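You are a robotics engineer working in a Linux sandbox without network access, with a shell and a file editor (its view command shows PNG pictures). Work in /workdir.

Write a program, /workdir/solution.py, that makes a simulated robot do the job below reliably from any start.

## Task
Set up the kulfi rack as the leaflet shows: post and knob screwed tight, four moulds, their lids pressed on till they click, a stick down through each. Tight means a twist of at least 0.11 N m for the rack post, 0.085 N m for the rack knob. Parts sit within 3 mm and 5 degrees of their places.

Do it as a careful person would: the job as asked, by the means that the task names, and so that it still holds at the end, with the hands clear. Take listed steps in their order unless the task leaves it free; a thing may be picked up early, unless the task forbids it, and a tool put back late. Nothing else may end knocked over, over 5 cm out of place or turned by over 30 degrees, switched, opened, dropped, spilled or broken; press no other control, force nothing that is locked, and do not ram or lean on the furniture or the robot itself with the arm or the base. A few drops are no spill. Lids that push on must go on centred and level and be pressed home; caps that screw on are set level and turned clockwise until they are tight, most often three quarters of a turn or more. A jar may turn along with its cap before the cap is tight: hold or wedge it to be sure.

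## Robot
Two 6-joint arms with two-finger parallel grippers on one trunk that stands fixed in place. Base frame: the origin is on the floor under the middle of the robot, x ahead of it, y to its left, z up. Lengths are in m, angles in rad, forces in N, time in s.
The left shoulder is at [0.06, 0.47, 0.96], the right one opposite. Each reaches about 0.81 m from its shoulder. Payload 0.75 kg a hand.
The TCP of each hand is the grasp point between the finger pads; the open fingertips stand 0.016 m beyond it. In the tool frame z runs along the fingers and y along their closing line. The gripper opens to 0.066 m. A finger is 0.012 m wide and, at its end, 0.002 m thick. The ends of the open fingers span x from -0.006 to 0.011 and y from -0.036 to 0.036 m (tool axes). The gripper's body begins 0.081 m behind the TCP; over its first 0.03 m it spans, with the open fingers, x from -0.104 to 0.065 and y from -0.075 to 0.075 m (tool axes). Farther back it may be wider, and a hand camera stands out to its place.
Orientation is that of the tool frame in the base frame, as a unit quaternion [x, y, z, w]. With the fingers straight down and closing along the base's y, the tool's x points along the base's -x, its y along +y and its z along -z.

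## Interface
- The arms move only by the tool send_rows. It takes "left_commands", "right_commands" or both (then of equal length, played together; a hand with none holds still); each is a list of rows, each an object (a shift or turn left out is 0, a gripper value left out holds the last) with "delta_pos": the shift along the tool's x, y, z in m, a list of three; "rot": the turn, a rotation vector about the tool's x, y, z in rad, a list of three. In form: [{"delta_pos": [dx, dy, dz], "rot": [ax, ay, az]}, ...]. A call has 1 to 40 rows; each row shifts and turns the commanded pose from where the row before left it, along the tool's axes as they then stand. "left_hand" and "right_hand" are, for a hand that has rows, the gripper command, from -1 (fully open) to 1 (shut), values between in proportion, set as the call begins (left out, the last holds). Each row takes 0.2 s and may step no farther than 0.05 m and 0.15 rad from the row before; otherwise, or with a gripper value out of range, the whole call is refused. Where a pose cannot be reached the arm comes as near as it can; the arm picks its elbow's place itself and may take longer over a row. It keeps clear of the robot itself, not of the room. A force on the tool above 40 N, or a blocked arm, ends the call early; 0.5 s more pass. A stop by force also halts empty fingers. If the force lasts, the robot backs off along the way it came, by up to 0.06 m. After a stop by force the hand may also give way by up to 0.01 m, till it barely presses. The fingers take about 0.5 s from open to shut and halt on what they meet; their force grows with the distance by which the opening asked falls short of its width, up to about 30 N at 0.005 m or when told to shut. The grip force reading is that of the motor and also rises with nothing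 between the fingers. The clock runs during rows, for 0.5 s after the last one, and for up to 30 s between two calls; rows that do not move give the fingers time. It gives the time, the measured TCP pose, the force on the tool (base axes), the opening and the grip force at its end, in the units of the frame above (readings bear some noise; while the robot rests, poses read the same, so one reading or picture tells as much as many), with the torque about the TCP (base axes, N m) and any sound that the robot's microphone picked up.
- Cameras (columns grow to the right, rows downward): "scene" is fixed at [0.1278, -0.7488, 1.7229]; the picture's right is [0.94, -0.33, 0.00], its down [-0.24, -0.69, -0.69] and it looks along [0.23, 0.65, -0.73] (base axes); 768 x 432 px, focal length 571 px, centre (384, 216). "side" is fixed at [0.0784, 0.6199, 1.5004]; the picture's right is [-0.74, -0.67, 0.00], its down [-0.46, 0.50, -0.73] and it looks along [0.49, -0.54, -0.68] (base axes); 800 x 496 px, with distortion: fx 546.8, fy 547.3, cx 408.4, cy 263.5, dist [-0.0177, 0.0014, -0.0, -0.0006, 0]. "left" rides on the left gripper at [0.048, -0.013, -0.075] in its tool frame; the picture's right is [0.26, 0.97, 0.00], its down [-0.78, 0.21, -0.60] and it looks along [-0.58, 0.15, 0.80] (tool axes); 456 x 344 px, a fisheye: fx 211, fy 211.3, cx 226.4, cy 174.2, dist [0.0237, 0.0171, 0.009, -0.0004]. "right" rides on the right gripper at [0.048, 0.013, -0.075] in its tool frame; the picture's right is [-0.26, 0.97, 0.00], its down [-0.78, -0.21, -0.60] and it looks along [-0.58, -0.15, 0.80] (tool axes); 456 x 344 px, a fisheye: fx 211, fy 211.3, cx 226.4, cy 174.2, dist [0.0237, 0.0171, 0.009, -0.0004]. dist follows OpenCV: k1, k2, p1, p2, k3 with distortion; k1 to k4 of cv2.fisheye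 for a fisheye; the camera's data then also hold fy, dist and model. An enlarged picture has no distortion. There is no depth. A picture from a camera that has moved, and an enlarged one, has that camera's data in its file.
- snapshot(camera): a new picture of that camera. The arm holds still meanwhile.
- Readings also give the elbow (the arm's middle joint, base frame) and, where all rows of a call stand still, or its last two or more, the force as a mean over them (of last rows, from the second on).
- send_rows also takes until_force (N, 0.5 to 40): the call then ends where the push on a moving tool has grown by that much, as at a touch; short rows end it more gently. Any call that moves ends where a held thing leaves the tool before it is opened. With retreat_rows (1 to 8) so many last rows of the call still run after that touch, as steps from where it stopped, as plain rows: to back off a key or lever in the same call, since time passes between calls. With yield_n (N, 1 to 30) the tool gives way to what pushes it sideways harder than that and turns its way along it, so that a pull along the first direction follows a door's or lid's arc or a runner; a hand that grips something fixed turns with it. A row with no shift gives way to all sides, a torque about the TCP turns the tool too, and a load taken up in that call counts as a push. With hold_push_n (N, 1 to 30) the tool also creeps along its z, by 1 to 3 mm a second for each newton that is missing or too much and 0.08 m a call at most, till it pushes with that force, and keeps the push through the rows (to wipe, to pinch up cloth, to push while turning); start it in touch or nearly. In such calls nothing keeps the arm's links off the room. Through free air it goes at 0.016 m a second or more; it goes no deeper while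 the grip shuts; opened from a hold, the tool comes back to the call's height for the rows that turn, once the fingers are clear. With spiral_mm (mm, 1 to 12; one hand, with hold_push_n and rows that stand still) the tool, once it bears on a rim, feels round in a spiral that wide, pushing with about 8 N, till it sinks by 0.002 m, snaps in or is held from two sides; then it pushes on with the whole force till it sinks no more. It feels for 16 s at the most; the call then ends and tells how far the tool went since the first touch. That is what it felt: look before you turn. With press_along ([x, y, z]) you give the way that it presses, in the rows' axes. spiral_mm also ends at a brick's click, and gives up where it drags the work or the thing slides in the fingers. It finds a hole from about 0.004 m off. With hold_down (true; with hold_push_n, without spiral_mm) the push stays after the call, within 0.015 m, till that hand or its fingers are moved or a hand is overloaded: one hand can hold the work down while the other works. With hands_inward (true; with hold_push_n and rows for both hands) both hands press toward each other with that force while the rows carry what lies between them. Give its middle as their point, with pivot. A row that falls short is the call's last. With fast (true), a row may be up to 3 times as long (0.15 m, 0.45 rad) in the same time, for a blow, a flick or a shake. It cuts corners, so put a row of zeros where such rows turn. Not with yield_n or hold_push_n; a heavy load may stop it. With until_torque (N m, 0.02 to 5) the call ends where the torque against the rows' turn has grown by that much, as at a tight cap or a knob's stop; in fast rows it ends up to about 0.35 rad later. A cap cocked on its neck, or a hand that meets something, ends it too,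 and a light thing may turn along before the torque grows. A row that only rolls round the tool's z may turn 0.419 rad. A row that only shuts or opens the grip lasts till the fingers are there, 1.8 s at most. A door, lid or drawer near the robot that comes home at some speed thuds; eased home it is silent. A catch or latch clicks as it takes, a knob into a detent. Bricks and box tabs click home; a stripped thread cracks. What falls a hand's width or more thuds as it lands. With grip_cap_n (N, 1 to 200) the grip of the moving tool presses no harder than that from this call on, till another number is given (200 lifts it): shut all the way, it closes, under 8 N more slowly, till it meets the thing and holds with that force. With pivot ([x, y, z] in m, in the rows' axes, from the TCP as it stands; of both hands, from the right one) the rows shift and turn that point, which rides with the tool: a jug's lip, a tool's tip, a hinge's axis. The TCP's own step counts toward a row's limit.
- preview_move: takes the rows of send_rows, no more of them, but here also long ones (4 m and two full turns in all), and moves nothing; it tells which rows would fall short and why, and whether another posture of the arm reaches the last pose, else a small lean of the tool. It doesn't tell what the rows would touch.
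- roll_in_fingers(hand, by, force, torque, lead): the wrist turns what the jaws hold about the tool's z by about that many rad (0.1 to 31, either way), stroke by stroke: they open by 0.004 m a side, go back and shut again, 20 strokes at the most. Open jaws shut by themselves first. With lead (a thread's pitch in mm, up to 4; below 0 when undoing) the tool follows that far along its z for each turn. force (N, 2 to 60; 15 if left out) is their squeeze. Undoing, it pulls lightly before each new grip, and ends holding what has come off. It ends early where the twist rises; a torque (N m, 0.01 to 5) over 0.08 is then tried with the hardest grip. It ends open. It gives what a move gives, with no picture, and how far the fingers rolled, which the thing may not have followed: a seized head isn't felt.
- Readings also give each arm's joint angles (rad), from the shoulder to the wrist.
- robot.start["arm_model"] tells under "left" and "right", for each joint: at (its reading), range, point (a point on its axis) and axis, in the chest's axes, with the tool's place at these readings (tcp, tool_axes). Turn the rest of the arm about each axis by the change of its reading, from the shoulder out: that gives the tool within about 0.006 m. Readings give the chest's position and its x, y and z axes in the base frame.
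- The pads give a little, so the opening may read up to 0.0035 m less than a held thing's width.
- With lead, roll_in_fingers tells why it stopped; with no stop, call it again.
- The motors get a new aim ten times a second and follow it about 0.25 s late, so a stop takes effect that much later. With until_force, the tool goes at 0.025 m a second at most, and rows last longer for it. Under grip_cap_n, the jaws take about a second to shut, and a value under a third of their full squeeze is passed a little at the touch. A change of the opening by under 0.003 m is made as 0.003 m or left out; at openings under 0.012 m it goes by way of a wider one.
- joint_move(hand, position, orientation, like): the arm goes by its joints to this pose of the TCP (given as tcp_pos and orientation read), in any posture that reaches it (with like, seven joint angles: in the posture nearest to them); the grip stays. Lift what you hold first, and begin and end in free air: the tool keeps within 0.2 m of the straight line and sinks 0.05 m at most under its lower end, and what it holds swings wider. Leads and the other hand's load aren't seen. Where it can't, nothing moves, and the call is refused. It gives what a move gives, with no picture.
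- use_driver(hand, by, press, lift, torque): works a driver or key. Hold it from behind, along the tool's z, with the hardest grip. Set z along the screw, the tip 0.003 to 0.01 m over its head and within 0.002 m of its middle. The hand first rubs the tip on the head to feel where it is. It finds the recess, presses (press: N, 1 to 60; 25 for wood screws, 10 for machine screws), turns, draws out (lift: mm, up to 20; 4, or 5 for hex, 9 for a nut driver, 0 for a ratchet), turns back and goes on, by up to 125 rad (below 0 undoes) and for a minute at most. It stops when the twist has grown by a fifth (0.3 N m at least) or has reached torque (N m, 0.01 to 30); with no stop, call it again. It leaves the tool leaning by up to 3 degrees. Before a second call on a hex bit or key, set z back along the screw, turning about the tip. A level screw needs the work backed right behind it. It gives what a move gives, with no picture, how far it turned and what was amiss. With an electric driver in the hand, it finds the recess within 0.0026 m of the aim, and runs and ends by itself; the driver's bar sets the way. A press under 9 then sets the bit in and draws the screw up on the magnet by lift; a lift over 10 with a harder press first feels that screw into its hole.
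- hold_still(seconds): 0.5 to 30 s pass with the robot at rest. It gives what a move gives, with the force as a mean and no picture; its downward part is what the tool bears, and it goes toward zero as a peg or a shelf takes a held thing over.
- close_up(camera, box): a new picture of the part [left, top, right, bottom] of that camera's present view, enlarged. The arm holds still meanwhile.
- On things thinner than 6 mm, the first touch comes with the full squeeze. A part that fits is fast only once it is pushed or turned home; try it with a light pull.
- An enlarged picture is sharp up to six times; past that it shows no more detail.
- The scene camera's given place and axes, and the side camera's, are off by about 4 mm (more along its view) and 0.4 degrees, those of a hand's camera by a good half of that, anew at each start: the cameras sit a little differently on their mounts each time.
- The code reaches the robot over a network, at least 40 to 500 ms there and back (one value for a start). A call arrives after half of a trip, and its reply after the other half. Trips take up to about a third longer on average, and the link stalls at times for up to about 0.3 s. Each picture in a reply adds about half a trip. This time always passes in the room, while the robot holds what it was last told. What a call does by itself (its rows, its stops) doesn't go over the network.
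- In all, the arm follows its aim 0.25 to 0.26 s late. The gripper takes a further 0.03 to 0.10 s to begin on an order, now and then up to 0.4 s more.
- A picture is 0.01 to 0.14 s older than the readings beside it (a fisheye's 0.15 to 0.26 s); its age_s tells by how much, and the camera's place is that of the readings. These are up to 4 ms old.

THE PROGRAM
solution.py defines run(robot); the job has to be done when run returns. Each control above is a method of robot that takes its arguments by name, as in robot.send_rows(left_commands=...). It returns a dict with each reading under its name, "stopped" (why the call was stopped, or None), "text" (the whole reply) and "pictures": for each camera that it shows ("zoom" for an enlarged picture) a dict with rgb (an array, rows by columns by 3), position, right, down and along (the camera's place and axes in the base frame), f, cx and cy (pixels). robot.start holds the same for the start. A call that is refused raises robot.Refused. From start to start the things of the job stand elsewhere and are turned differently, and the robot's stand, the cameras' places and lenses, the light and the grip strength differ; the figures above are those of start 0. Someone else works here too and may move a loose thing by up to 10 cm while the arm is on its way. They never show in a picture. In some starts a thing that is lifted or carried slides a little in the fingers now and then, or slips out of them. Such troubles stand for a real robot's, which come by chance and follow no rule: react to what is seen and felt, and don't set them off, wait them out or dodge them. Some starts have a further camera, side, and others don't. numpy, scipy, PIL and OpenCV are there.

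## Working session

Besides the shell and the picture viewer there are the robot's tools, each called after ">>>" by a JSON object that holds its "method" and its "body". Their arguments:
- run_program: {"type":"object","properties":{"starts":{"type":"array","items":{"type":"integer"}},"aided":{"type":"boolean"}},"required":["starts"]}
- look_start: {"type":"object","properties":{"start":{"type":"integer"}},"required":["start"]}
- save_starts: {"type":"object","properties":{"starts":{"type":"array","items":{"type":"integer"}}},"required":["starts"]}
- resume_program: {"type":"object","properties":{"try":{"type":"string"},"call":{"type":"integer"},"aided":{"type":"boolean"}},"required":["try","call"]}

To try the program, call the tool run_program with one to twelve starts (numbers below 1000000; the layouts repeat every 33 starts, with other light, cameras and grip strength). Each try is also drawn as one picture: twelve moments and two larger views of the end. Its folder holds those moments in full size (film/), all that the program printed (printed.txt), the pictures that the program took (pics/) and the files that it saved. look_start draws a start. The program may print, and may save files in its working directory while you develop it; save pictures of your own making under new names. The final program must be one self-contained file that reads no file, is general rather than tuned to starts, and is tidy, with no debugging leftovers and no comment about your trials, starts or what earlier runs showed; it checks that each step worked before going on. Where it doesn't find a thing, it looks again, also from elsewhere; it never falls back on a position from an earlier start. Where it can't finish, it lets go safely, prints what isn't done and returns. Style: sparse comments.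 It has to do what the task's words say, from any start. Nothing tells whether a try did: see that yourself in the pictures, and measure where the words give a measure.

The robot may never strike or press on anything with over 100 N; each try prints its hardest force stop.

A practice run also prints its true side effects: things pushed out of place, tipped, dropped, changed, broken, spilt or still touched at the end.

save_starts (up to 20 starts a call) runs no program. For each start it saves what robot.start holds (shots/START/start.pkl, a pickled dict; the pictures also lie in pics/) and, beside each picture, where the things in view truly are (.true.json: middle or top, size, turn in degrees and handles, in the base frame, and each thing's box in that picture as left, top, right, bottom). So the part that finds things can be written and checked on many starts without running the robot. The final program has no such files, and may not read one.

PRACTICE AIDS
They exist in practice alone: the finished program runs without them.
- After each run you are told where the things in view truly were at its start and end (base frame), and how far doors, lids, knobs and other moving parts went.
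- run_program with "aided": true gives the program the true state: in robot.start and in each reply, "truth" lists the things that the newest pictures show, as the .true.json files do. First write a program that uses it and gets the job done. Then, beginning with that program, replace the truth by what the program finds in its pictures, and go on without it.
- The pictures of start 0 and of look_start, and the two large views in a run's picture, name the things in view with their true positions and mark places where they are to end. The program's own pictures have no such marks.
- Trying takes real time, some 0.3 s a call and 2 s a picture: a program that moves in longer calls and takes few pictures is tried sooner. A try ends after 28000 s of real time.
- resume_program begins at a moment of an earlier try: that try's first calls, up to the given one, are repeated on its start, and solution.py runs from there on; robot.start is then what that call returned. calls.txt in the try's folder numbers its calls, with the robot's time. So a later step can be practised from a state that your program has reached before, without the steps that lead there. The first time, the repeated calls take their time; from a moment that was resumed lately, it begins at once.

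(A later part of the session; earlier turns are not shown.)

```bash
cd /workdir; sed -n 570,836p dev/job.py
```

```text
        part, arm.part = arm.part, None
        part.ride(carrier)
        part.pose = pose
        arm.grip(opening or part.opening - .006)
        arm.move(arm.pose.lifted(.04), step=.006)
        arm.clear = 0

    def put_down(self, arm, place):
        """Sets the held part on the bench."""
        part = arm.part
        place = (self.berth(arm, part, part.local.inv, place)[0] or place @ part.local.inv) @ part.local
        at = lambda height: place.shifted(Z * height) @ part.local.inv
        self.go(arm, at(.05), then=[at(0)])
        self.measure(arm, slide=.002, pivot=.05)
        self.review()
        arm.move(at(.04), at(.005))
        arm.move(at(-.001), step=.002, free=False)
        self.let_go(arm, None, place)
        part.lost = True
        self.look(arm)
        if part.upright:
            self.locate(part, [self.sight])

    def watch_over(self, arm, mouth, at, under):
        """Sets the other hand where it sees a mouth, aslant to this hand's own view; tells whether it could."""
        part, watcher = arm.part, self.other(arm)
        poses = (arm.pose, at.shifted(Z * part.entry), at)[:2 + isinstance(part, Stick)]
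        own = unit(mouth - poses[1] @ arm.mount.p)
        points = mouth + np.vstack([ring(z, .014)[0][::14] for z in (-.004, .004)] + [Z * .01, Z * .02])
        aslant = lambda pose: (beyond(abs(unit(mouth - pose @ watcher.mount.p) @ own), .55, .15)
                               + beyond(np.linalg.norm(mouth - pose.p), .15, .08))
        keep = [body for pose in poses for body in arm.bodies(pose, part.opening)]
        if not self.watch(watcher, points, (50, 65), (.14, .2), [part] + under, keep, aslant):
            return False
        watcher.mistrust(.0012)
        self.look(watcher, only=under, focus=(mouth, .05))
        return True

    def hover(self, arm, seat, under, within, watched=True):
        """Brings the held part's foot just over the mouth of a seat; returns that mouth, and again if the other hand sees it."""
        part = arm.part
        mouth = seat @ (part.foot + Z * part.entry)
        off = lambda: apart(part.pose @ part.foot, mouth)
        at = self.berth(arm, part, part.local.inv, seat, under)[0]
        if not at:
            raise Trouble(f'no room for the hand with the {part.name}')
        part.carried, part.drop = at.R, (at @ part.local).p[2] - seat.p[2]
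        self.go(arm, self.aim(arm, mouth + Z * .035 + (mouth - self.rack.pose.p) * [.3, .3, 0]), then=[at])
        if self.measure(arm, slide=.002, pivot=.05).belies(self.rack, .4):
            before = self.rack.pose
            self.check_rack(self.look(arm, {self.rack: flat(.005, .06)}))
            if np.linalg.norm(before @ [.05, .05, 0] - self.rack.pose @ [.05, .05, 0]) > .003:
                raise Trouble('the rack has shifted')
        point = mouth if watched and self.watch_over(arm, mouth, at, under) else None
        for height in .018, .011, .007, .005, .004:
            arm.move(self.aim(arm, mouth + Z * height))
            self.measure(arm, under, point)
            log('over', (part.pose @ part.foot - mouth) * 1000, part.pose.z)  #D
            if height < .015 and off() < within and part.pose.z[2] > np.cos(.035):
                break
        for heights in [.003], [.013, .008, .003], [.013, .008, .003]:
            for height in heights:
                arm.move(self.aim(arm, mouth + Z * height))
            log('over', (part.pose @ part.foot - mouth) * 1000, part.pose.z)  #D
            if off() < within + .0012:
                break
        return mouth, point

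    def enter(self, arm, mouth, depth, under, point):
        """Lowers the held part's foot that deep into a mouth, feeling round for it if need be."""
        part, low = arm.part, mouth - Z * (depth + .002)
        circle = [low + .0012 * (X * np.cos(a) + Y * np.sin(a)) for a in np.linspace(0, 2 * np.pi, 9)]
        for way in [low], circle + [low]:
            arm.move(*[self.aim(arm, p) for p in way], step=.001, free=False)
            self.measure(arm, under, point, .001, .02)
            foot = part.pose @ part.foot
            log('enter', (foot - mouth) * 1000, part.pose.z)  #D
            deep, off = mouth[2] - foot[2], apart(foot, mouth)
            if deep > .55 * depth and off < (.006 if deep > .012 else .0025):
                return
            if off > .004:
                break
        for each in self.arms:
            each.shunned.append(each.pose)
        raise Trouble(f'the {part.name} did not go in')

    def straddle(self, part):
        """Sets the open right hand upright round the post or the knob."""
        arm = self.right
        R = pointing(bearing(arm.shoulder, part.pose.p), 0)
        at = lambda height: Pose(part.pose @ [0, 0, part.height + part.depth + height], R)
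        if np.linalg.norm(arm.pose.p - at(.045).p) > .012:
            self.go(arm, at(.045), part.opening, [at(0) @ turn for turn in turns(60)])
        self.check_rack(self.look(arm, {self.rack: flat(.003, .03)}))
        self.review()
        if self.in_way(self.rack.pose.p, .004):
            raise Trouble('something lies too near the rack')
        arm.move(at(.02), opening=part.opening)
        self.look(arm)
        arm.move(at(.005))
        arm.settle(at(0), .0008)

    @contextmanager
    def dragging(self, arm):
        """Lets the rack's pose follow the hand that grips it."""
        held = arm.pose.inv @ Pose([*self.rack.pose.p[:2], arm.pose.p[2]], self.rack.pose.R)
        try:
            yield
        finally:
            pose = arm.pose @ held
            self.rack.pose = Pose([*pose.p[:2], BOARD_TOP], swing(pose.z, Z) @ pose.R)

    def leave_rack(self, doubt):
        """Lifts the open right hand, and finds the rack, whose turn is known only to within doubt."""
        arm = self.right
        arm.roll(-arm.angles[5])
        arm.move(arm.pose.shifted(Z * .045), step=.006)
        self.look(arm, only=[self.board, self.blocks] + self.unused(Mould))
        trials = [(self.rack.pose @ Pose(R=about(2, a)), flat(.004, .08)) for a in np.arange(-doubt, doubt + .01, .2)]
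        self.refine(self.rack, trials, [self.sight])
        self.check_rack(self.look(arm, {self.rack: flat(.002, .02)}))

    def clearance(self, body, spot):
        """How far a body keeps from the rack while that is slid to the spot and turned there."""
        P, way = body.points[::3, :2], np.linspace(self.rack.pose.p, spot, 8)[1:, :2]
        slid = np.abs((P[:, None] - way) @ self.rack.pose.R[:2, :2]).max(2).min() - .072
        return min(slid, np.linalg.norm(P - spot[:2], axis=1).min() - .102)

    def in_way(self, spot, margin):
        return [part for part in self.unused((Lid, Knob)) if not part.lost and self.clearance(part, spot) < margin]


# ---------------------------------------------------------------- the job

class Job(Hands):
    spot = None

    def survey(self):
        self.find_board()
        for kind, seats in STORES.items():
            for part, seat in zip([part for part in self.parts if part.name == kind], seats):
                part.pose, part.lost = self.board.pose @ seat, False
        self.search(4)

    def choose_spot(self, wanted):
        """Where the rack is within easy reach of both arms, free to turn, and no hindrance to taking a wanted part."""
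        def cost(u, v):
            spot = self.board.pose @ [u, v, 0]
            free = min(self.clearance(body, spot) for body in [self.blocks, self.cradles] + self.unused((Mould, Stick)))
            return (beyond(apart(spot, self.right.shoulder), .47, .03) + beyond(apart(spot, self.left.shoulder), .63, .05)
                    + beyond(-spot[0], -.36, .02) + beyond(-u, .09, .015) + beyond(-free, -.03, .01)
                    + 1.2 * len(self.in_way(spot, .012)) + 3 * apart(spot, self.rack.pose.p))

        places = sorted((cost(u, v), u, v) for u in np.arange(-.105, .07, .015) for v in np.arange(-.2, .07, .015))
        places = [(price, self.board.pose @ [u, v, 0]) for price, u, v in places if price < places[0][0] + 15]
        spot, limit, least = places[0][1], np.inf, self.effort(wanted, self.rack)
        for price, place in places:
            if price + least < limit - .3:
                total = price + self.effort(wanted, self.rack, Body('tower', TOWER, Pose(place)))
                if total < limit:
                    spot, limit = place, total
        log('spot', spot * 1000, [apart(spot, a.shoulder).round(3) for a in self.arms], places[0][0], least, limit)  #D
        return spot

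    def make_room(self, spot, margin):
        """Puts aside what lies in the rack's way."""
        for _ in range(5):
            self.set_right()
            if not (self.left.part or self.right.part or self.in_way(spot, margin)):
                return
            self.put_aside(self.in_way(spot, margin), spot)
        raise Trouble('the way is still not clear')

    def set_right(self):
        """Finds what is lost, turns overturned lids back and settles which end of a lying stick to take."""
        for _ in range(4):
            self.search()
            held = [arm.part for arm in self.arms if arm.part]
            lids = [part for part in held or self.unused(Lid) if isinstance(part, Lid) and part.overturned]
            if not lids:
                break
            self.turn_over(lids[0])
        else:
            raise Trouble('a lid lies overturned')
        for stick in [stick for stick in self.unused(Stick) if not (stick.upright or held)]:
            first, cost, stick.pose = stick.pose, self.effort([stick]), stick.reversed()
            if cost <= self.effort([stick]) + 2:
                stick.pose = first

    def turn_over(self, lid):
        """Takes a lid by its rim and lets it go just over the board, as nearly upright as the hand can bring it."""
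        self.uncover([lid])
        if self.effort([lid]) == np.inf:
            lid.lost = True
            raise Trouble('no way to take an overturned lid')
        arm, _, holds = min(self.choices([lid]), key=lambda choice: choice[2][0][0])
        if not arm.part:
            self.pick(arm, lid, holds[0][1])
        places = [place.p for _, place in self.free_places(lid, self.spot, arm)]
        poses = [Pose(p + Z * height - R @ (lid.local @ (Z * lid.middle)), R)
                 for p, height, skew, tilt, roll in product(places[:4], (.03, .045, .06, .075), range(-60, 61, 30), range(0, 100, 10), (0, 180))
                 for R in [pointing(bearing(arm.shoulder, p) + skew, tilt, roll)]]
        cost = lambda pose: beyond(np.arccos((pose @ lid.local).z[2]), .5, .25) + 40 * ((pose @ lid.local).p[2] - BOARD_TOP)
        pose = self.room([lid]).best(arm, poses, WIDEST, (0, .03), cost)[0]
        if not pose:
            raise Trouble('no room to turn a lid over')
        log('## turn over', pose @ lid.local, pose)  #D
        self.go(arm, pose.shifted(Z * .04), then=[pose])
        self.look(arm)
        arm.move(pose)
        lid.lost = True
        self.let_go(arm, None, lid.pose, WIDEST)

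    def effort(self, parts, without=None, *instead):
        """The least cost of taking one of the parts, if need be with a thing gone and others there."""
        fixed, self.fixed, self.gone = self.fixed, self.fixed + list(instead), without
        try:
            return min([holds[0][0] for _, _, holds in self.choices(parts)], default=np.inf)
        finally:
            self.fixed, self.gone = fixed, None

    def choices(self, parts):
        """What each arm could best take, or what one holds, as (arm, part, holds)."""
        found = [(arm, arm.part, [(0, arm.part.local.inv)]) for arm in self.arms if arm.part]
        return found or [choice for choice in [(arm, *self.holds(arm, parts)) for arm in self.arms] if choice[2]]

    def put_aside(self, parts, spot):
        """Takes the handiest of the parts, or what is in hand, to a free place."""
        ways = [(cost, arm, part, grasp) for arm, part, holds in self.choices(parts) for cost, grasp in holds]
        found, limit = None, np.inf
        for cost, arm, part, grasp in sorted(ways, key=lambda way: way[0])[:8]:
            for price, place in self.free_places(part, spot, arm):
                if cost + price < limit:
                    total = cost + price + self.berth(arm, part, grasp, place, limit=limit - cost - price)[1]
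                    if total < limit:
                        found, limit = (arm, part, grasp, place), total
        if not found:
            raise Trouble('no way to put a part aside')
        arm, part, grasp, place = found
        log('## clear', part.name, part.pose, arm.name, place, limit)  #D
        if not arm.part:
            self.pick(arm, part, grasp)
        self.put_down(arm, place)

    def uncover(self, parts, bearable=3):
        """If other parts hinder taking these, puts the worst of them aside; a stick goes in the post's empty block."""
        now = self.effort(parts)
        others = [other for other in self.unused((Lid, Knob) if self.block_taken() else (Lid, Knob, Stick))
                  if other not in parts and min(apart(other.pose.p, part.pose.p) for part in parts) < .25]
        if now > bearable and others:
            cost, i = min((self.effort(parts, other), i) for i, other in enumerate(others))
            log('uncover', now, cost, others[i].name)  #D
            if cost + 2.5 < now:
                self.put_aside([others[i]], self.spot)

    def free_places(self, part, spot, arm):
        """The best few places on the board for putting a part aside, as (cost, pose); lying, its foot is toward the arm."""
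        others = Obstacles([body for body in self.things([part]) if body in self.parts + [self.blocks, self.cradles]])
        user = {Knob: self.left, Lid: self.right}.get(type(part), arm)
        grid = [self.board.pose @ [u, v, 0] for u, v in product(np.arange(-.14, .15, .02), np.arange(-.39, .4, .02))]
        reach = lambda p: (beyond(apart(p, user.shoulder), .4, .15) + beyond(apart(p, arm.shoulder), .5, .08)
                           + 2 * apart(p, part.pose.p))
        grid = [p for p in grid if reach(p) < 12 and apart(p, spot) > .148]
        ways = [(0, 0)] * (not part.leans[0]) + [(part.leans[0] or part.leans[1], skew) for skew in (-50, 0, 50)] * (part.name != 'lid')
        best = [(0, self.board.pose @ STORES['post'][0])] * (isinstance(part, (Post, Stick)) and not self.block_taken())
        for lean, skew in ways:
            found, rest = [], part.rest(lean)
```

```bash
cd /workdir; cat dev/arm.py; cat dev/ev.sh dev/ctx.sh dev/mk.sh dev/fin.sh dev/devlog.py dev/slips.py
```

```text
# ---------------------------------------------------------------- arms

UPPER_ARM, FOREARM, HAND = .3059, .3, .1997
WRIST_TO_TOOL = np.array([[0., 0, 1], [0, 1, 0], [-1, 0, 0]])
WIDEST = .066


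def pointing(heading, tilt, roll=0.):
    """Tool axes: fingers down, tipped forward toward the heading, rolled about themselves (degrees)."""
    heading, tilt, roll = np.radians([heading, tilt, roll])
    return about(2, heading) @ about(1, -tilt) @ np.diag([-1., 1, -1]) @ about(2, roll)


def about(axis, a):
    c, s = np.cos(a), np.sin(a)
    return np.array([[1, 0, 0], [0, c, -s], [0, s, c]] if axis == 0 else
                    [[c, 0, s], [0, 1, 0], [-s, 0, c]] if axis == 1 else [[c, -s, 0], [s, c, 0], [0, 0, 1]])


def beyond(value, limit, scale):
    return (np.maximum(value - limit, 0) / scale) ** 2


class Arm:
    """One arm with its camera. Poses are true ones; the readings are corrected by a Kalman filter."""

    # joint offsets, sag of four joints, camera mount, shift against the board, and what is left near the present pose
    SPREAD = np.r_[.02, .02, .02, .05, .04, .05, .002, .003, .01, .01, [.003] * 3, [.004] * 3,
                   .008, .008, .003, [.0008] * 3, [.002] * 3]

    def __init__(self, robot, name):
        self.robot, self.name = robot, name
        model, chest = robot.start['arm_model'][name], np.array(robot.start['chest position'])
        self.shoulder = chest + model['point'][1]
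        tool = Pose(chest + model['tcp'], Rotation.from_matrix(np.array(model['tool_axes']).T).as_matrix())
        self.lens = View(robot.start['pictures'][name])
        self.mount = tool.inv @ self.lens.read
        self.palm = [loft(sections, np.sign(self.mount.p[1])) for sections in PALM]
        self.state, self.cov = np.zeros(len(self.SPREAD)), np.diag(self.SPREAD ** 2)
        self.read, self.aim, self.shunned = tool, None, []
        self.slack, self.side = np.zeros(6), np.zeros(6)
        self.tool, self.part, self.clear, self.clicked = Body('tool', []), None, 0., False
        self.note(robot.start)

    def joints(self, pose):
        """Joint angles for a pose (the arm taken as straight where it is out of reach), and the wrist's distance."""
        d = pose.p - HAND * pose.z - self.shoulder
        far, heading = np.linalg.norm(d), np.arctan2(d[1], d[0])
        bend = np.arccos(np.clip((far ** 2 - UPPER_ARM ** 2 - FOREARM ** 2) / (2 * UPPER_ARM * FOREARM), -1, 1))
        lean = np.arctan2(np.hypot(d[0], d[1]), d[2]) - np.arctan2(FOREARM * np.sin(bend), UPPER_ARM + FOREARM * np.cos(bend))
        M = (about(2, heading) @ about(1, lean + bend - np.pi / 2)).T @ pose.R @ WRIST_TO_TOOL.T
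        return np.array([heading, lean, bend, np.arctan2(M[1, 0], -M[2, 0]), np.arccos(np.clip(M[0, 0], -1, 1)),
                         np.arctan2(M[0, 1], M[0, 2])]), far

    def chain(self, q):
        """The tool's pose, and a point on and the direction of each joint's axis."""
        R, p, points, axes = np.eye(3), self.shoulder, [], []
        for a, axis, length in zip(q - [0, np.pi / 2, 0, 0, 0, 0], (2, 1, 1, 0, 1, 0), (0, UPPER_ARM, 0, FOREARM, 0, HAND)):
            points.append(p)
            axes.append(R[:, axis])
            R = R @ about(axis, a)
            p = p + length * R[:, 0]
        return Pose(p, R @ WRIST_TO_TOOL), np.array(points), np.array(axes)

    def strain(self, pose):
        """What a pose costs for being near the arm's limits, or near one where it has failed; infinite beyond the limits."""
        q, far = self.joints(pose)
        near = np.array([far, -far, q[1], abs(q[3]), -q[4], q[4], abs(q[5])])
        if (near > [.597, -.2, 1.36, 2.7, -.25, 2.05, 2.85]).any():
            return np.inf
        stops = sum(np.linalg.norm(pose.p - bad.p) < .04 and np.trace(pose.R @ bad.R.T) > 2.85 for bad in self.shunned)
        return beyond(near, [.55, -.3, 1.15, 1.5, -.6, 1.8, 1.6], [.025, .08, .15, 1.2, .3, .25, 1.2]).sum() + 2 * stops

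    def bodies(self, pose, opening):
        """Fingertips, the rest of the hand, and the forearm."""
        elbow, wrist = self.chain(self.joints(pose)[0])[1][3:5]
        return [Body('tips', fingers(opening)[:2], pose), Body('hand', fingers(opening)[2:] + self.palm, pose),
                Body('forearm', LINK, Pose(elbow, swing(Z, wrist - elbow)))]

    def loads(self, q):
        tool, points, axes = self.chain(q)
        weights = [(.8, (points[1] + points[2]) / 2), (.7, (points[2] + 2 * points[4]) / 3), (.75, tool @ [-.02, 0, -.1])]
        moments = np.array([9.81 * sum(m * (c - points[j]) for m, c in weights[min(j - 1, 2):]) for j in range(1, 5)])
        return moments[:, 0] * axes[1:5, 1] - moments[:, 1] * axes[1:5, 0]

    def corrected(self, read, state):
        q = self.joints(read)[0]
        true = self.chain(q + state[:6] + np.r_[0, state[6:10] * self.loads(q), 0])[0]
        return (true @ (self.chain(q)[0].inv @ read)).shifted(state[16:19]).twisted(state[19:])

    def eye(self, state):
        return self.mount.twisted(state[10:16])

    @property
    def pose(self):
        return self.tool.pose

    def as_read(self, pose):
        read = pose
        for _ in range(4):
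            read = read.twisted(self.corrected(read, self.state).twist_to(pose))
        return read

    def camera(self):
        """The camera's pose, and how it hangs on the filter's state."""
        states = self.state + np.eye(len(self.state) + 1, len(self.state), -1) * 1e-5
        at = [self.corrected(self.read, s) @ self.eye(s) for s in states]
        return at[0], np.array([at[0].twist_to(other) for other in at[1:]]).T / 1e-5

    def learn(self, H, change, cov):
        """Takes over a picture's estimate: H @ state has changed by so much and now has this covariance."""
        before = H @ self.cov @ H.T
        gain = self.cov @ H.T @ np.linalg.inv(before)
        self.state = self.state + gain @ change
        self.cov = self.cov - gain @ (before - cov) @ gain.T
        self.tool.pose = self.corrected(self.read, self.state)

    def mistrust(self, shift):
        self.cov[19:22, 19:22] += np.eye(3) * shift ** 2

    def take(self, read):
        moved = self.read.twist_to(read)
        way = np.linalg.norm(moved[:3]) / .15 + np.linalg.norm(moved[3:]) / .8
        kept = np.r_[np.ones(19), np.full(6, np.exp(-way))]
        self.state, self.read, self.angles = self.state * kept, read, self.joints(read)[0]
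        self.cov = self.cov * np.outer(kept, kept) + np.diag((1 - kept ** 2) * self.SPREAD ** 2)
        self.cov[16:18, 16:18] += np.eye(2) * .0003 ** 2
        self.tool.pose = self.corrected(read, self.state)

    def note(self, reply):
        self.reply, n = reply, self.name
        self.take(Pose(reply[n + '_tcp_pos'], Rotation.from_quat(reply[n + '_orientation']).as_matrix()))
        self.opening, self.squeeze, self.twist = reply[n + '_opening'], reply[n + '_grasp_force'], reply[n + '_wrist_torque'][2]
        self.clicked |= 'snap' in reply['text'] or 'click' in reply['text']
        self.force = np.array(reply[n + '_force'])  #D

    def send(self, aims, opening=None, turn=.145):
        """Commands a row for each aim, or more where the step is too long."""
        grip = {} if opening is None else {self.name + '_hand': float(np.clip(1 - 2 * opening / WIDEST, -1, 1))}
        rows = []
        for aim in aims:
            t = self.aim.twist_to(aim)
            n = int(max(np.linalg.norm(t[:3]) / .048, np.linalg.norm(t[3:]) / turn)) + 1
            rows += [{'delta_pos': (t[:3] / n @ self.aim.toward(aim, i / n).R).tolist(),
                      'rot': (t[3:] / n @ self.aim.R).tolist()} for i in range(n)]
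            self.aim = aim
        aim, self.aim = self.aim, None
        for i in range(0, len(rows), 40):
            self.note(self.robot.send_rows(**{self.name + '_commands': rows[i:i + 40]}, **grip))
            trace(self, aim, 'send', len(rows), opening is not None and f'open {opening:.3f}')  #D
            if self.part and not self.holds(self.part):
                raise Trouble(f'the {self.part.name} has left the fingers')
            if self.reply['stopped'] or 'out of reach' in self.reply['text']:
                self.shunned.append(self.pose)
                raise Trouble(f'the {self.name} arm was stopped')
        self.aim = aim

    def holds(self, part):
        return .2 * part.width < self.opening < part.width + .005

    def torques(self, q, force):
        tool, points, axes = self.chain(q)
        return (axes * np.cross(tool.p - points, force)).sum(1)

    def play(self, q, push=0):
        """How far the command has to lead each joint against its load, and half the width of its dead band."""
        load = np.r_[0, self.loads(q), 0] - push
        return (self.slack - [0, .004, 0, 0, 0, 0] - load * [0, .0032, .0013, .003, .009, 0],
                [.0015, .005, .003, .002, .003, .002] + abs(load) * [0, .0018, .0006, 0, 0, 0])

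    def sync(self):
        """Makes the commanded pose known again; where that is refused, the hand rises a little first."""
        for _ in range(5):
            if self.aim:
                return
            aim, like = self.chain(self.angles + self.play(self.angles)[0])[0], self.reply[self.name + '_joint angles']
            try:
                self.note(self.robot.joint_move(hand=self.name, position=aim.p.tolist(), like=like,
                                                orientation=Rotation.from_matrix(aim.R).as_quat().tolist()))
                self.aim, self.side = aim, np.zeros(6)
            except self.robot.Refused:
                self.note(self.robot.send_rows(**{self.name + '_commands': [{'delta_pos': (.02 * Z @ self.read.R).tolist()}]}))
            trace(self, aim, 'sync', bool(self.aim))  #D
        raise Trouble(f'the {self.name} arm is stuck')

    def follow(self, path, still=1, free=True, opening=None):
        """Goes through joint angles as read, leading each joint by its friction, which it learns in free air."""
        start = turning = self.angles
        aims = []
        for q in path:
            sag, band = self.play(q)
            self.side = np.where(abs(q - turning) > .0005 + .15 * band, np.sign(q - turning), self.side)
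            step = ((q - turning) * self.side > 0) * (q - turning)
            turning = turning + step
            self.slack *= np.exp(-np.linalg.norm(step[:3]) / 2)
            aims.append(self.chain(q + sag + self.side * band)[0])
        self.send(aims + aims[-1:] * still, opening)
        miss = path[-1] - self.angles
        friction(self, free, start, path[-1])  #D
        if free and np.linalg.norm(self.chain(path[-1])[0].p - self.read.p) > .025:
            raise Trouble(f'the {self.name} arm did not arrive')
        if free:
            moving = (miss * self.side > 0) | (abs(self.angles - start) > .003)
            self.slack += np.clip([.35, .6, .5, .15, .3, .15] * miss * moving, -.008, .008)

    def press(self, pose, newtons):
        """Leans toward a pose so as to push straight down there with about that force."""
        q = self.joints(self.as_read(pose))[0]
        push = self.torques(q, -Z * newtons)
        sag, band = self.play(q, push)
        self.side = np.where(abs(push) > .2, np.sign(push), self.side)
        aim = self.chain(q + sag + self.side * band)[0]
        self.send([self.aim.toward(aim, share) for share in (.25, .5, .75, 1, 1)])

    def move(self, *poses, step=.004, **options):
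        """Goes in straight lines."""
        reads = [self.read]
        for goal in map(self.as_read, poses):
            at, t = reads[-1], reads[-1].twist_to(goal)
            n = int(max(np.linalg.norm(t[:3]) / step, np.linalg.norm(t[3:]) / .1)) + 1
            reads += [at.twisted(t * (i + 1) / n) for i in range(n)]
        self.follow([self.joints(read)[0] for read in reads[1:]], **options)

    def sweep(self, *corners):
        """Joint angles along straight lines between the corners, about a row apart."""
        path = []
        for a, b in zip(corners, corners[1:]):
            n = int(np.max(abs(b - a) / [.07, .07, .1, .13, .12, .14])) + 1
            path += list(np.linspace(a, b, n + 1)[1:])
        return path

    def settle(self, pose, within=.001, height=.002):
        for _ in range(3):
            self.move(pose)
            miss = self.pose.twist_to(pose)
            if np.hypot(*miss[:2]) < within and abs(miss[2]) < height and np.linalg.norm(miss[3:]) < .02:
                return

    def roll(self, angle, step=.4, sink=0., press=0., opening=None):
        """Sets the grip, goes in by press and turns the wrist alone, sinking for each radian; returns the angle made."""
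        n, before = int(abs(angle) / step) + 1, self.angles[5]
        aims = [self.aim] * (opening is not None) * 5 + [self.aim @ Pose(Z * press)]
        self.send(aims + [aims[-1] @ Pose(Z * sink * a, about(2, a)) for a in np.linspace(0, angle, n + 1)[1:]], opening, .41)
        return self.angles[5] - before

    def grip(self, opening):
        self.send([self.aim] * 4, opening)

    def picture(self, focus=None):
        """The camera's view, or the part of it around a focus (point, radius)."""
        box = None
        if focus:
            Q = self.camera()[0].inv @ focus[0]
            half = np.clip(self.lens.f[0] * focus[1] / np.linalg.norm(Q), 38, 150)
            middle = np.clip(self.lens.px(Q), half, self.lens.size - half)
            box = np.r_[middle - half, middle + half].astype(int).tolist()
        reply = self.robot.close_up(camera=self.name, box=box) if box else self.robot.snapshot(camera=self.name)
        view = View(reply['pictures']['zoom' if box else self.name])
        self.take(view.read @ self.mount.inv)
        record(self, reply['pictures']['zoom' if box else self.name], box, reply)  #D
        return view
# ev.sh RUNGLOB : compact event list
for d in /workdir/runs/$1*; do echo "== ${d##*/}"; grep -E 'HOOK|TROUBLE|## LOC|## GYM|## clear|## turn|MOVED|Error' $d/log.txt | grep -v 'left the fingers.*xx' | sed -E 's/ z\[[^]]*\]//g; s/^## //; s/TROUBLE (the|a)?/T/; s/true \(+/@/; s/\)+//g' | awk '/LOST$/{k=$2" "$6" "$7" "$8; if(k==last){n++;next}; last=k} !/LOST$|not to be found/{last=""} /not to be found/{if(nf++)next} {if(n)printf " (+%d)",n; n=0; printf "\n%s",substr($0,1,100)}'; echo; done
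# ctx.sh RUN PATTERN before after [nth] [width]
f=$(ls /workdir/runs/$1*/log.txt | head -1); n=$(grep -nE "$2" $f | sed -n "${5:-1}p" | cut -d: -f1); sed -n "$((n-$3)),$((n+$4))p" $f | sed -E 's/ z\[-?0.0 -?0.0 1.0\]//g; s/ Tz [-0-9.]+//' | cut -c1-${6:-150}
cd /workdir; cat dev/vis.py dev/mdl.py dev/arm.py dev/plan.py dev/job.py dev/devlog.py ${1:+dev/$1.py} > solution.py; python3 -m py_compile solution.py
cd /workdir; python3 - <<'PY'
import re
parts=[open(f'dev/{n}.py').read().strip('\n') for n in ('head','vis','mdl','arm','plan','job')]
s=parts[0]+'\n'+'\n\n\n'.join(parts[1:])+'\n'
s=''.join(l for l in s.splitlines(True) if not l.rstrip().endswith('#D'))
open('solution.py','w').write(s)
PY
python3 -m py_compile solution.py; wc solution.py
import pickle, time, traceback
LOG=open('log.txt','w'); REC=[]; FR=[]; NOW=[0]; TRUTH={}
def fmt(x):
    if isinstance(x,Pose): return f'<{np.round(x.p*1000,1).tolist()} z{np.round(x.z,3).tolist()}>'.replace(', ',' ')
    if isinstance(x,np.ndarray): return '['+' '.join(f'{v:.4g}' for v in np.round(x.ravel(),3 if abs(x).max()<1.01 else 2 if abs(x).max()<7 else 1)+0)+']'
    if isinstance(x,(float,np.floating)): return f'{x:.3g}'
    if isinstance(x,(tuple,list)): return '('+' '.join(fmt(v) for v in x)+')'
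    return str(x)
def log(*a): print(*[fmt(x) for x in a],file=LOG,flush=True)
def trace(A,aim,what,*a):
    r=A.reply; e=aim.twist_to(A.read); NOW[0]=r['time_s']
    extra=[l for l in r['text'].split('\n') if not l.startswith(('stops so far','left_','right_','chest','time_s','left joints','right joints'))]
    log(' .',round(r['time_s']),A.name[0],what,*[x for x in a if x],(A.pose.p*1000).round(1),'lag',(e[:3]*1000).round(),'F',A.force.round(),'Tz',r[A.name+'_wrist_torque'][2],'op',round(A.opening*1e4)/10,round(A.squeeze),*extra)
def record(A,pic,box,reply,cam=None):
    pic=dict(pic); pic['rgb']=cv2.imencode('.jpg',np.ascontiguousarray(pic['rgb'][...,::-1]),[1,93,cv2.IMWRITE_JPEG_SAMPLING_FACTOR,0x111111])[1]
    REC.append(dict(pic=pic,cam=cam or A.name,zoom=box,arm=A.name,op=A.opening,hand=(A.pose.p,A.pose.R),eye=(A.camera()[0].p,A.camera()[0].R),truth=reply.get('truth'),t=NOW[0]))
def sighted(A,f,before,free):
    t=before.twist_to(f.camera.pose); o=f.outlines[0]
    REC[-1].update(eye=(f.camera.pose.p,f.camera.pose.R),uv=o.uv.astype(np.float32),w=f.weight.astype(np.float32),bodies=[(b.name,b.pose.p,b.pose.R) for b in f.bodies],before=(before.p,before.R))
    log('pic',len(REC)-1,A.name[0],'zoom' if REC[-1]['zoom'] else '',(t[:3]*1000).round(1),np.degrees(t[3:]).round(1),len(f.weight),round(float(f.weight.mean()),2) if len(f.weight) else 0,*[(b.name,b.pose,int((f.owner==f.bodies.index(b)).sum()),round(float(f.seen(b)),2)) for b in free])
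def friction(A,free,start,goal):
    q=A.angles; FR.append(dict(arm=A.name,q=q,load=A.loads(q),lag=A.joints(A.aim)[0]-q,side=A.side.copy(),free=free,moved=q-start,miss=A.chain(goal)[0].p-A.read.p,slack=A.slack.copy()))
STOP=None
def mark(J,name):
    log('##',name,'t',round(NOW[0]),'cpu',round(time.process_time()))
    if name==STOP: raise Trouble('stop')
def run(robot):
    try: Job(robot).run()
    except Exception: log(traceback.format_exc()); print('CRASH',traceback.format_exc()[-150:])
    finally:
        mark(None,'end'); pickle.dump(dict(rec=REC,start=robot.start,fr=FR),open('rec.pkl','wb'))
def hook(J,arm): pass
RNG=np.random.default_rng(); PLAN={}; COUNT={}
DROPS={('mould',int(n)) for n in RNG.choice([1,2,3,4,5],2,replace=False)}|{('lid',int(RNG.integers(1,9)))}
def hook(J,arm):
    p=arm.part; n=COUNT[p.name]=COUNT.get(p.name,0)+1
    if (p.name,n) in DROPS: PLAN[arm.name]=(int(RNG.choice([0,0,0,0,1,2,3])) if p.name=='mould' else int(RNG.choice([0,0,1])),RNG.random())
_follow=Arm.follow
def follow(A,path,still=1,free=True,opening=None):
    if A.part and A.name in PLAN:
        k,u=PLAN.pop(A.name)
        if k: PLAN[A.name]=(k-1,u)
        else:
            _follow(A,path[:max(1,int(u*len(path)))],0,False); log('## HOOK drop',A.part.name,A.part.pose)
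            A.note(A.robot.send_rows(**{A.name+'_commands':[{}]*2,A.name+'_hand':1-2*min(A.opening+.008,.066)/.066})); A.grip(0)
    _follow(A,path,still,free,opening)
Arm.follow=follow
_fill=Job.fill
def fill(J,kind,n):
    if (kind,n) in ((Mould,3),(Stick,2)) and not COUNT.get((kind,n)) and RNG.random()<.4:
        COUNT[kind,n]=1; keep=J.spot; J.spot=keep+[0,-.04,0]; log('## HOOK slide'); J.spin(30,.15); log('slid',(J.rack.pose.p-J.spot)*1000)
    _fill(J,kind,n)
Job.fill=fill
NAME=dict(post='rack post',knob='rack knob',mould='kulfi mould',lid='mould lid',stick='bamboo stick'); MID=dict(post=.054,knob=.015,mould=-.0342,lid=.011,stick=.0675)
_locate=Cell.locate
def locate(s,body,sights,least=.4,arm=None):
    n=len(REC); _locate(s,body,sights,least,arm)
    if arm and body is not s.rack:
        T={(tuple(t['centre']),t.get('tilt',0)) for r in REC[n-1:] for t in r['truth'] or [] if t['name']==NAME[body.name]}
        known=[q.pose@(Z*MID[q.name]) for q in s.parts if q.name==body.name and not q.lost and q is not body]
        c=body.pose@(Z*MID[body.name])
        T=sorted([t for t in T if all(np.linalg.norm(np.array(t[0])-k)>.012 for k in known)],key=lambda t:np.linalg.norm(t[0]-c))
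        log('## LOC',body.name,'pic',n-1,len(REC)-1,'true',T[:1],'LOST' if body.lost else f'err {((c-T[0][0])*1000).round() if T else c.round(3)} lean {np.degrees(np.arccos(body.pose.z[2])):.0f}')
Cell.locate=locate
```

```bash
cd /workdir; ls runs/029_start1032; sh dev/ctx.sh 029_start1032 "did not go in" 32 3 1 220
```

```text
calls.txt
film
film.png
log.txt
pics
printed.txt
rec.pkl
solution.py
pic 30 l  [2.1 -2.8 -3.3] [0.5 0.6 0.1] 673 0.74
pic 31 l zoom [-0.3 0.1 -0.3] [0 0 0] 571 0.75
 . 139 r send 6 [416.8 -147.1 955.7] lag [0 -4 -3] F [1 -1 4] op 20.8 33
pic 32 r  [0 0.4 0] [0 -0.1 0] 351 0.73 (post <[419.4 -147.4 864.9] z[-0.011 -0.005 1.0]> 112 0.64)
pic 33 l zoom [0.2 0 -0.1] [0 0 0] 335 0.75 (post <[419.0 -146.5 863.9] z[-0.011 -0.006 1.0]> 59 0.68)
over [2.5 -0.2 17.7] [-0.011 -0.006 1]
 . 141 r send 3 [416.6 -146.9 948.2] lag [0 -3 -4] F [0 0 3] op 20.8 33
pic 34 r  [-0.1 0.2 -0.1] [0 -0.1 0] 364 0.71 (post <[419.3 -147.2 857.3] z[-0.013 -0.004 1.0]> 115 0.61)
pic 35 l zoom [0 -0.1 0] [0 0 0] 343 0.75 (post <[419.0 -146.5 856.8] z[-0.014 -0.005 1.0]> 74 0.67)
over [2.5 -0.2 10.6] [-0.014 -0.005 1]
 . 143 r send 3 [416 -146.9 944] lag [0 -3 -4] F [-1 -1 2] op 20.6 33
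pic 36 r  [-0.2 0.3 -0.1] [0 0 0] 352 0.72 (post <[418.3 -147.7 853.2] z[-0.009 -0.0 1.0]> 111 0.6)
pic 37 l zoom [0 -0.2 0] [0 0 0] 349 0.75 (post <[418.0 -147.1 852.7] z[-0.009 -0.001 1.0]> 82 0.68)
over [1.6 -0.72 6.49] [-0.009 -0.001 1]
 . 144 r send 2 [415.7 -146.6 941.9] lag [-1 -3 -4] F [1 1 5] op 20.6 33
pic 38 r  [-0.3 -0.2 0] [0 0 0] 364 0.72 (post <[418.0 -147.5 851.1] z[-0.007 -0.001 1.0]> 112 0.61)
pic 39 l zoom [-0.1 -0.2 -0.1] [0 0 0] 353 0.74 (post <[417.6 -147.0 850.7] z[-0.007 -0.001 1.0]> 86 0.67)
over [1.17 -0.63 4.49] [-0.007 -0.001 1]
 . 146 r send 2 [415.8 -146.5 939] lag [-1 -3 -5] F [-2 -2 2] op 20.6 33
pic 40 r  [0.2 0.2 0.1] [0 0 0] 366 0.71 (post <[418.2 -147.4 848.3] z[-0.006 0.001 1.0]> 115 0.6)
pic 41 l zoom [0 0.4 0] [0 0 0] 347 0.76 (post <[417.9 -146.7 847.7] z[-0.005 0.0 1.0]> 92 0.68)
over [1.44 -0.35 1.57] [-0.005 0 1]
 . 148 r send 2 [415.6 -146.5 938.9] lag [-2 -4 -21] F [1 3 -4] op 20.6 33
over [-0.78 -0.28 1.98] [-0.003 -0.001 1]
 . 150 r send 9 [417.6 -144.1 938.7] lag [0 -1 3] F [0 -2 10] op 20.6 34
pic 42 r  [-0.4 -0.3 0.1] [0 0 0] 366 0.72 (post <[420.4 -146.5 848.1] z[-0.014 0.015 1.0]> 115 0.61)
pic 43 l zoom [-0.1 -0.7 -0.1] [0 0 0] 349 0.76 (post <[420.0 -146.0 847.4] z[-0.012 0.015 1.0]> 91 0.66)
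enter [3.58 0.37 1.21] [-0.012 0.015 1]
 . 155 r send 19 [418.3 -141.9 938.7] lag [0 -1 -12] F [6 5 2] op 20.8 33
pic 44 r  [0.2 0.1 0] [0 0 0] 359 0.72 (post <[421.5 -145.8 848.2] z[-0.017 0.039 0.999]> 112 0.61)
pic 45 l zoom [0.3 0.3 -0.1] [0 0 0] 349 0.75 (post <[421.3 -145.1 847.6] z[-0.015 0.039 0.999]> 90 0.64)
enter [4.81 1.19 1.48] [-0.015 0.039 0.999]
TROUBLE the post did not go in
 . 157 l send 3 [418.8 -40.2 934.5] lag [-4 1 -38] F [0 -1 -7] op 66 0
 . 159 r send 8 [420.9 -141.6 966.1] lag [-1 -3 -28] F [1 1 -8] op 20.8 32
TROUBLE min() iterable argument is empty Traceback (most recent call last):
```

```bash
cd /workdir; tail -25 runs/029_start1032/log.txt | cut -c1-200; sh dev/ev.sh 029_start1023; sh dev/ev.sh 029_start1026;  sh dev/ev.sh 029_start1030
```

```text
ValueError: min() iterable argument is empty

 . 164 l send 21 [298.8 421.4 1042] lag [1 0 -4] F [8 -3 3] Tz -0.03 op 66 0
  go miss [1 -1 -1 5 1 8] q [-0.21 -0.3 1.92 0.01 1.34 -0.04]
 . 169 r send 22 [406.4 30.8 882.7] lag [0 -4 -11] F [-2 -5 2] Tz -0.03 op 20.6 33
  go miss [-2 -1 0 -9 1 0] q [1.05 0.87 1.06 -0.38 0.77 0.73]
pic 46 r  [1.2 0.1 -0.2] [0.1 0 0.2] 639 0.72 (post <[408.7 31.5 791.7] z[-0.004 -0.007 1.0]> 116 0.63)
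 . 173 r send 13 [411.1 36.3 862.3] lag [6 2 17] F [1 2 16] Tz -0.13 op 20.6 32
TROUBLE the right arm did not arrive
 . 175 r send 7 [410.4 35.2 877.3] lag [-2 -8 -41] F [2 -1 -8] Tz 0.12 op 20.6 33
 . 177 r send 7 [405.4 29.2 881.3] lag [1 -6 -12] F [-8 -17 0] Tz 0.14 op 20.6 33
  go miss [0 1 2 -3 -5 -2] q [1.09 0.93 0.94 -0.49 0.93 1.05]
pic 47 r  [0.5 0 0.1] [0 0 0.1] 665 0.7 (post <[404.0 25.1 791.0] z[0.029 0.047 0.998]> 115 0.57)
 . 180 r send 13 [413.3 32.8 859.8] lag [9 -2 15] F [3 2 15] Tz -0.11 op 20.8 33
 . 184 r send 16 [417.2 32.1 858.1] lag [16 -1 26] F [2 -6 20] Tz -0.02 op 20.6 33
 . 186 r send 4 open 0.036 [402.6 30.3 824.6] lag [1 -3 -8] F [0 -3 3] Tz 0.18 op 35.8 0
 . 188 r send 8 [400.6 26.9 855.5] lag [-3 -8 -37] F [-1 0 -7] Tz 0.17 op 35.8 0
pic 48 r  [0.8 -0.2 0.1] [0 0.1 0.1] 513 0.7
  refine 1 post <[406.1 30.4 741.9] z[0.0 -0.0 1.0]> (0.25)
  found post 0.645 <[424.9 30.8 748.5] z[0.998 -0.001 0.07]>
  found post 0.456 <[490.9 30.8 748.5] z[-0.998 0.001 0.07]>
  found post 0.374 <[578.8 81.5 748.5] z[-0.792 -0.607 0.07]>
 . 194 r send 22 [302.9 -421.2 1039] lag [5 -1 -6] F [8 2 3] Tz -0.01 op 35.8 0
  go miss [-3 1 1 2 1 -3] q [0.21 -0.3 1.92 -0.01 1.34 0.04]
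## end t 194 cpu 18
== 029_start1023

LOC mould pic 8 8 @0.486 0.355 0.775 90 LOST (+1)
LOC mould pic 11 12 @0.486 0.355 0.775 90 err [ 2.  1. -0.] lean 90
clear lid <[362.8 -71.5 742.0]> right <[372.1 -270.6 742.0]> 0.399
HOOK drop mould <[538.7 353.7 952.2]>
T mould has left the fingers
LOC mould pic 64 65 @0.486 0.28 0.775 90 err [ 3.  0. -0.] lean 90
LOC mould pic 65 65 @0.668 0.363 0.755 69 LOST (+9)
LOC mould pic 79 80 @0.668 0.363 0.755 69 err [-323. -533.   37.] lean 9
HOOK drop mould <[478.0 31.7 985.7]>
T mould has left the fingers
LOC mould pic 93 94 @0.412 0.023 0.76 78 err [ 2. -1. -0.] lean 78
HOOK slide
clear lid <[373.8 -270.3 741.8]> right <[372.1 -310.6 742.0]> 0.0865
HOOK drop lid <[367.7 -288.6 795.7]>
T lid has left the fingers
LOC lid pic 107 108 @0.365 -0.289 0.753 0 err [ 3. -1. -0.] lean 0
T mould has left the fingers
LOC mould pic 112 113 @0.46 -0.037 0.76 78 err [ 3.  3. -1.] lean 78
Tno way to take a mould
LOC mould pic 118 119 @0.465 -0.037 0.76 78 LOST (+7)
LOC mould pic 126 127 @0.465 -0.037 0.76 78 err [ 1.  0. -4.] lean 73
LOC mould pic 127 127 @0.668 0.363 0.755 69 LOST (+6)
T mould is not to be found
== 029_start1026

clear lid <[328.3 -68.4 742.0]> right <[284.9 -226.8 742.0]> 0.328
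HOOK drop mould <[492.8 355.1 901.8]>
T mould has left the fingers
LOC mould pic 63 64 @0.436 0.28 0.775 90 err [ 8.  3. -0.] lean 90
LOC mould pic 64 64 @0.586 0.854 0.018 78 LOST (+6)
LOC mould pic 71 72 @0.586 0.854 0.018 78 err [-174. -925.  773.] lean 2
HOOK drop mould <[410.4 -70.1 938.4]>
T mould has left the fingers
LOC mould pic 78 82 @0.405 -0.074 0.804 0 err [ 6.  3. -0.] lean 0
LOC mould pic 82 82 @0.586 0.854 0.018 78 LOST (+10)
T mould is not to be found (+34)
LOC mould pic 129 130 @0.586 0.854 0.018 78 err [-276. -972.  774.] lean 4
clear lid <[447.3 -223.3 742.0]> right <[404.8 -247.2 742.0]> 0.124
Tno way to take a mould
LOC mould pic 158 158 @0.586 0.854 0.018 78 LOST
== 029_start1030

clear lid <[390.5 -61.3 742.0]> right <[414.4 -274.9 742.0]> 0.434
clear lid <[368.6 -187.0 742.0]> right <[334.3 -334.8 742.0]> 0.322
HOOK drop mould <[313.2 -100.0 937.5]>
T mould has left the fingers
LOC mould pic 64 65 @0.309 -0.095 0.804 0 err [ 6. -5. -0.] lean 0
HOOK drop mould <[331.3 -40.7 955.7]>
T mould has left the fingers
LOC mould pic 96 98 @0.334 -0.044 0.804 0 err [ 6. -7.  0.] lean 0
clear stick <[583.8 -340.3 742.0]> right <[359.8 75.2 742.0]> 0.461
HOOK drop lid <[308.1 -125.0 881.8]>
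T lid has left the fingers
LOC lid pic 157 158 @0.293 -0.124 0.858 23 err [ 6. -2. -7.] lean 172
T lid has turned in the fingers
turn over <[335.8 -265.5 819.3]> <[336.3 -268.6 819.3]>
LOC lid pic 163 164 @0.332 -0.297 0.753 180 err [ 5. -4. -5.] lean 161
turn over <[354.3 -305.6 784.8]> <[354.6 -303.9 792.2]>
LOC lid pic 169 170 @0.352 -0.258 0.753 180 err [ 7. -6.  0.] lean 0
T fingers missed the lid
LOC lid pic 173 174 @0.352 -0.258 0.753 180 err [ 6. -3.  0.] lean 0
T fingers missed the lid
LOC lid pic 177 178 @0.352 -0.258 0.753 180 err [ 7. -1.  0.] lean 0
T fingers missed the lid
LOC lid pic 181 182 @0.352 -0.258 0.753 180 err [ 6. -5. -1.] lean 175
turn over <[375.5 -265.0 797.9]> <[375.1 -267.9 805.6]>
LOC lid pic 187 188 @0.371 -0.207 0.753 180 err [ 9. -5.  0.] lean 0
T fingers missed the lid
LOC lid pic 191 192 @0.371 -0.207 0.753 180 err [ 5. -4. -1.] lean 174
turn over <[395.5 -265.3 813.8]> <[394.6 -267.0 819.6]>
LOC lid pic 197 198 @0.362 -0.212 0.753 180 err [ 8. -5.  0.] lean 0
T fingers missed the lid
LOC lid pic 201 202 @0.362 -0.212 0.753 180 err [ 7. -3.  0.] lean 0
T fingers missed the lid
LOC lid pic 205 206 @0.362 -0.212 0.753 180 err [ 7. -3.  0.] lean 0
T fingers missed the lid
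LOC lid pic 209 210 @0.363 -0.212 0.753 180 err [ 6. -2.  0.] lean 0
T fingers missed the lid
```

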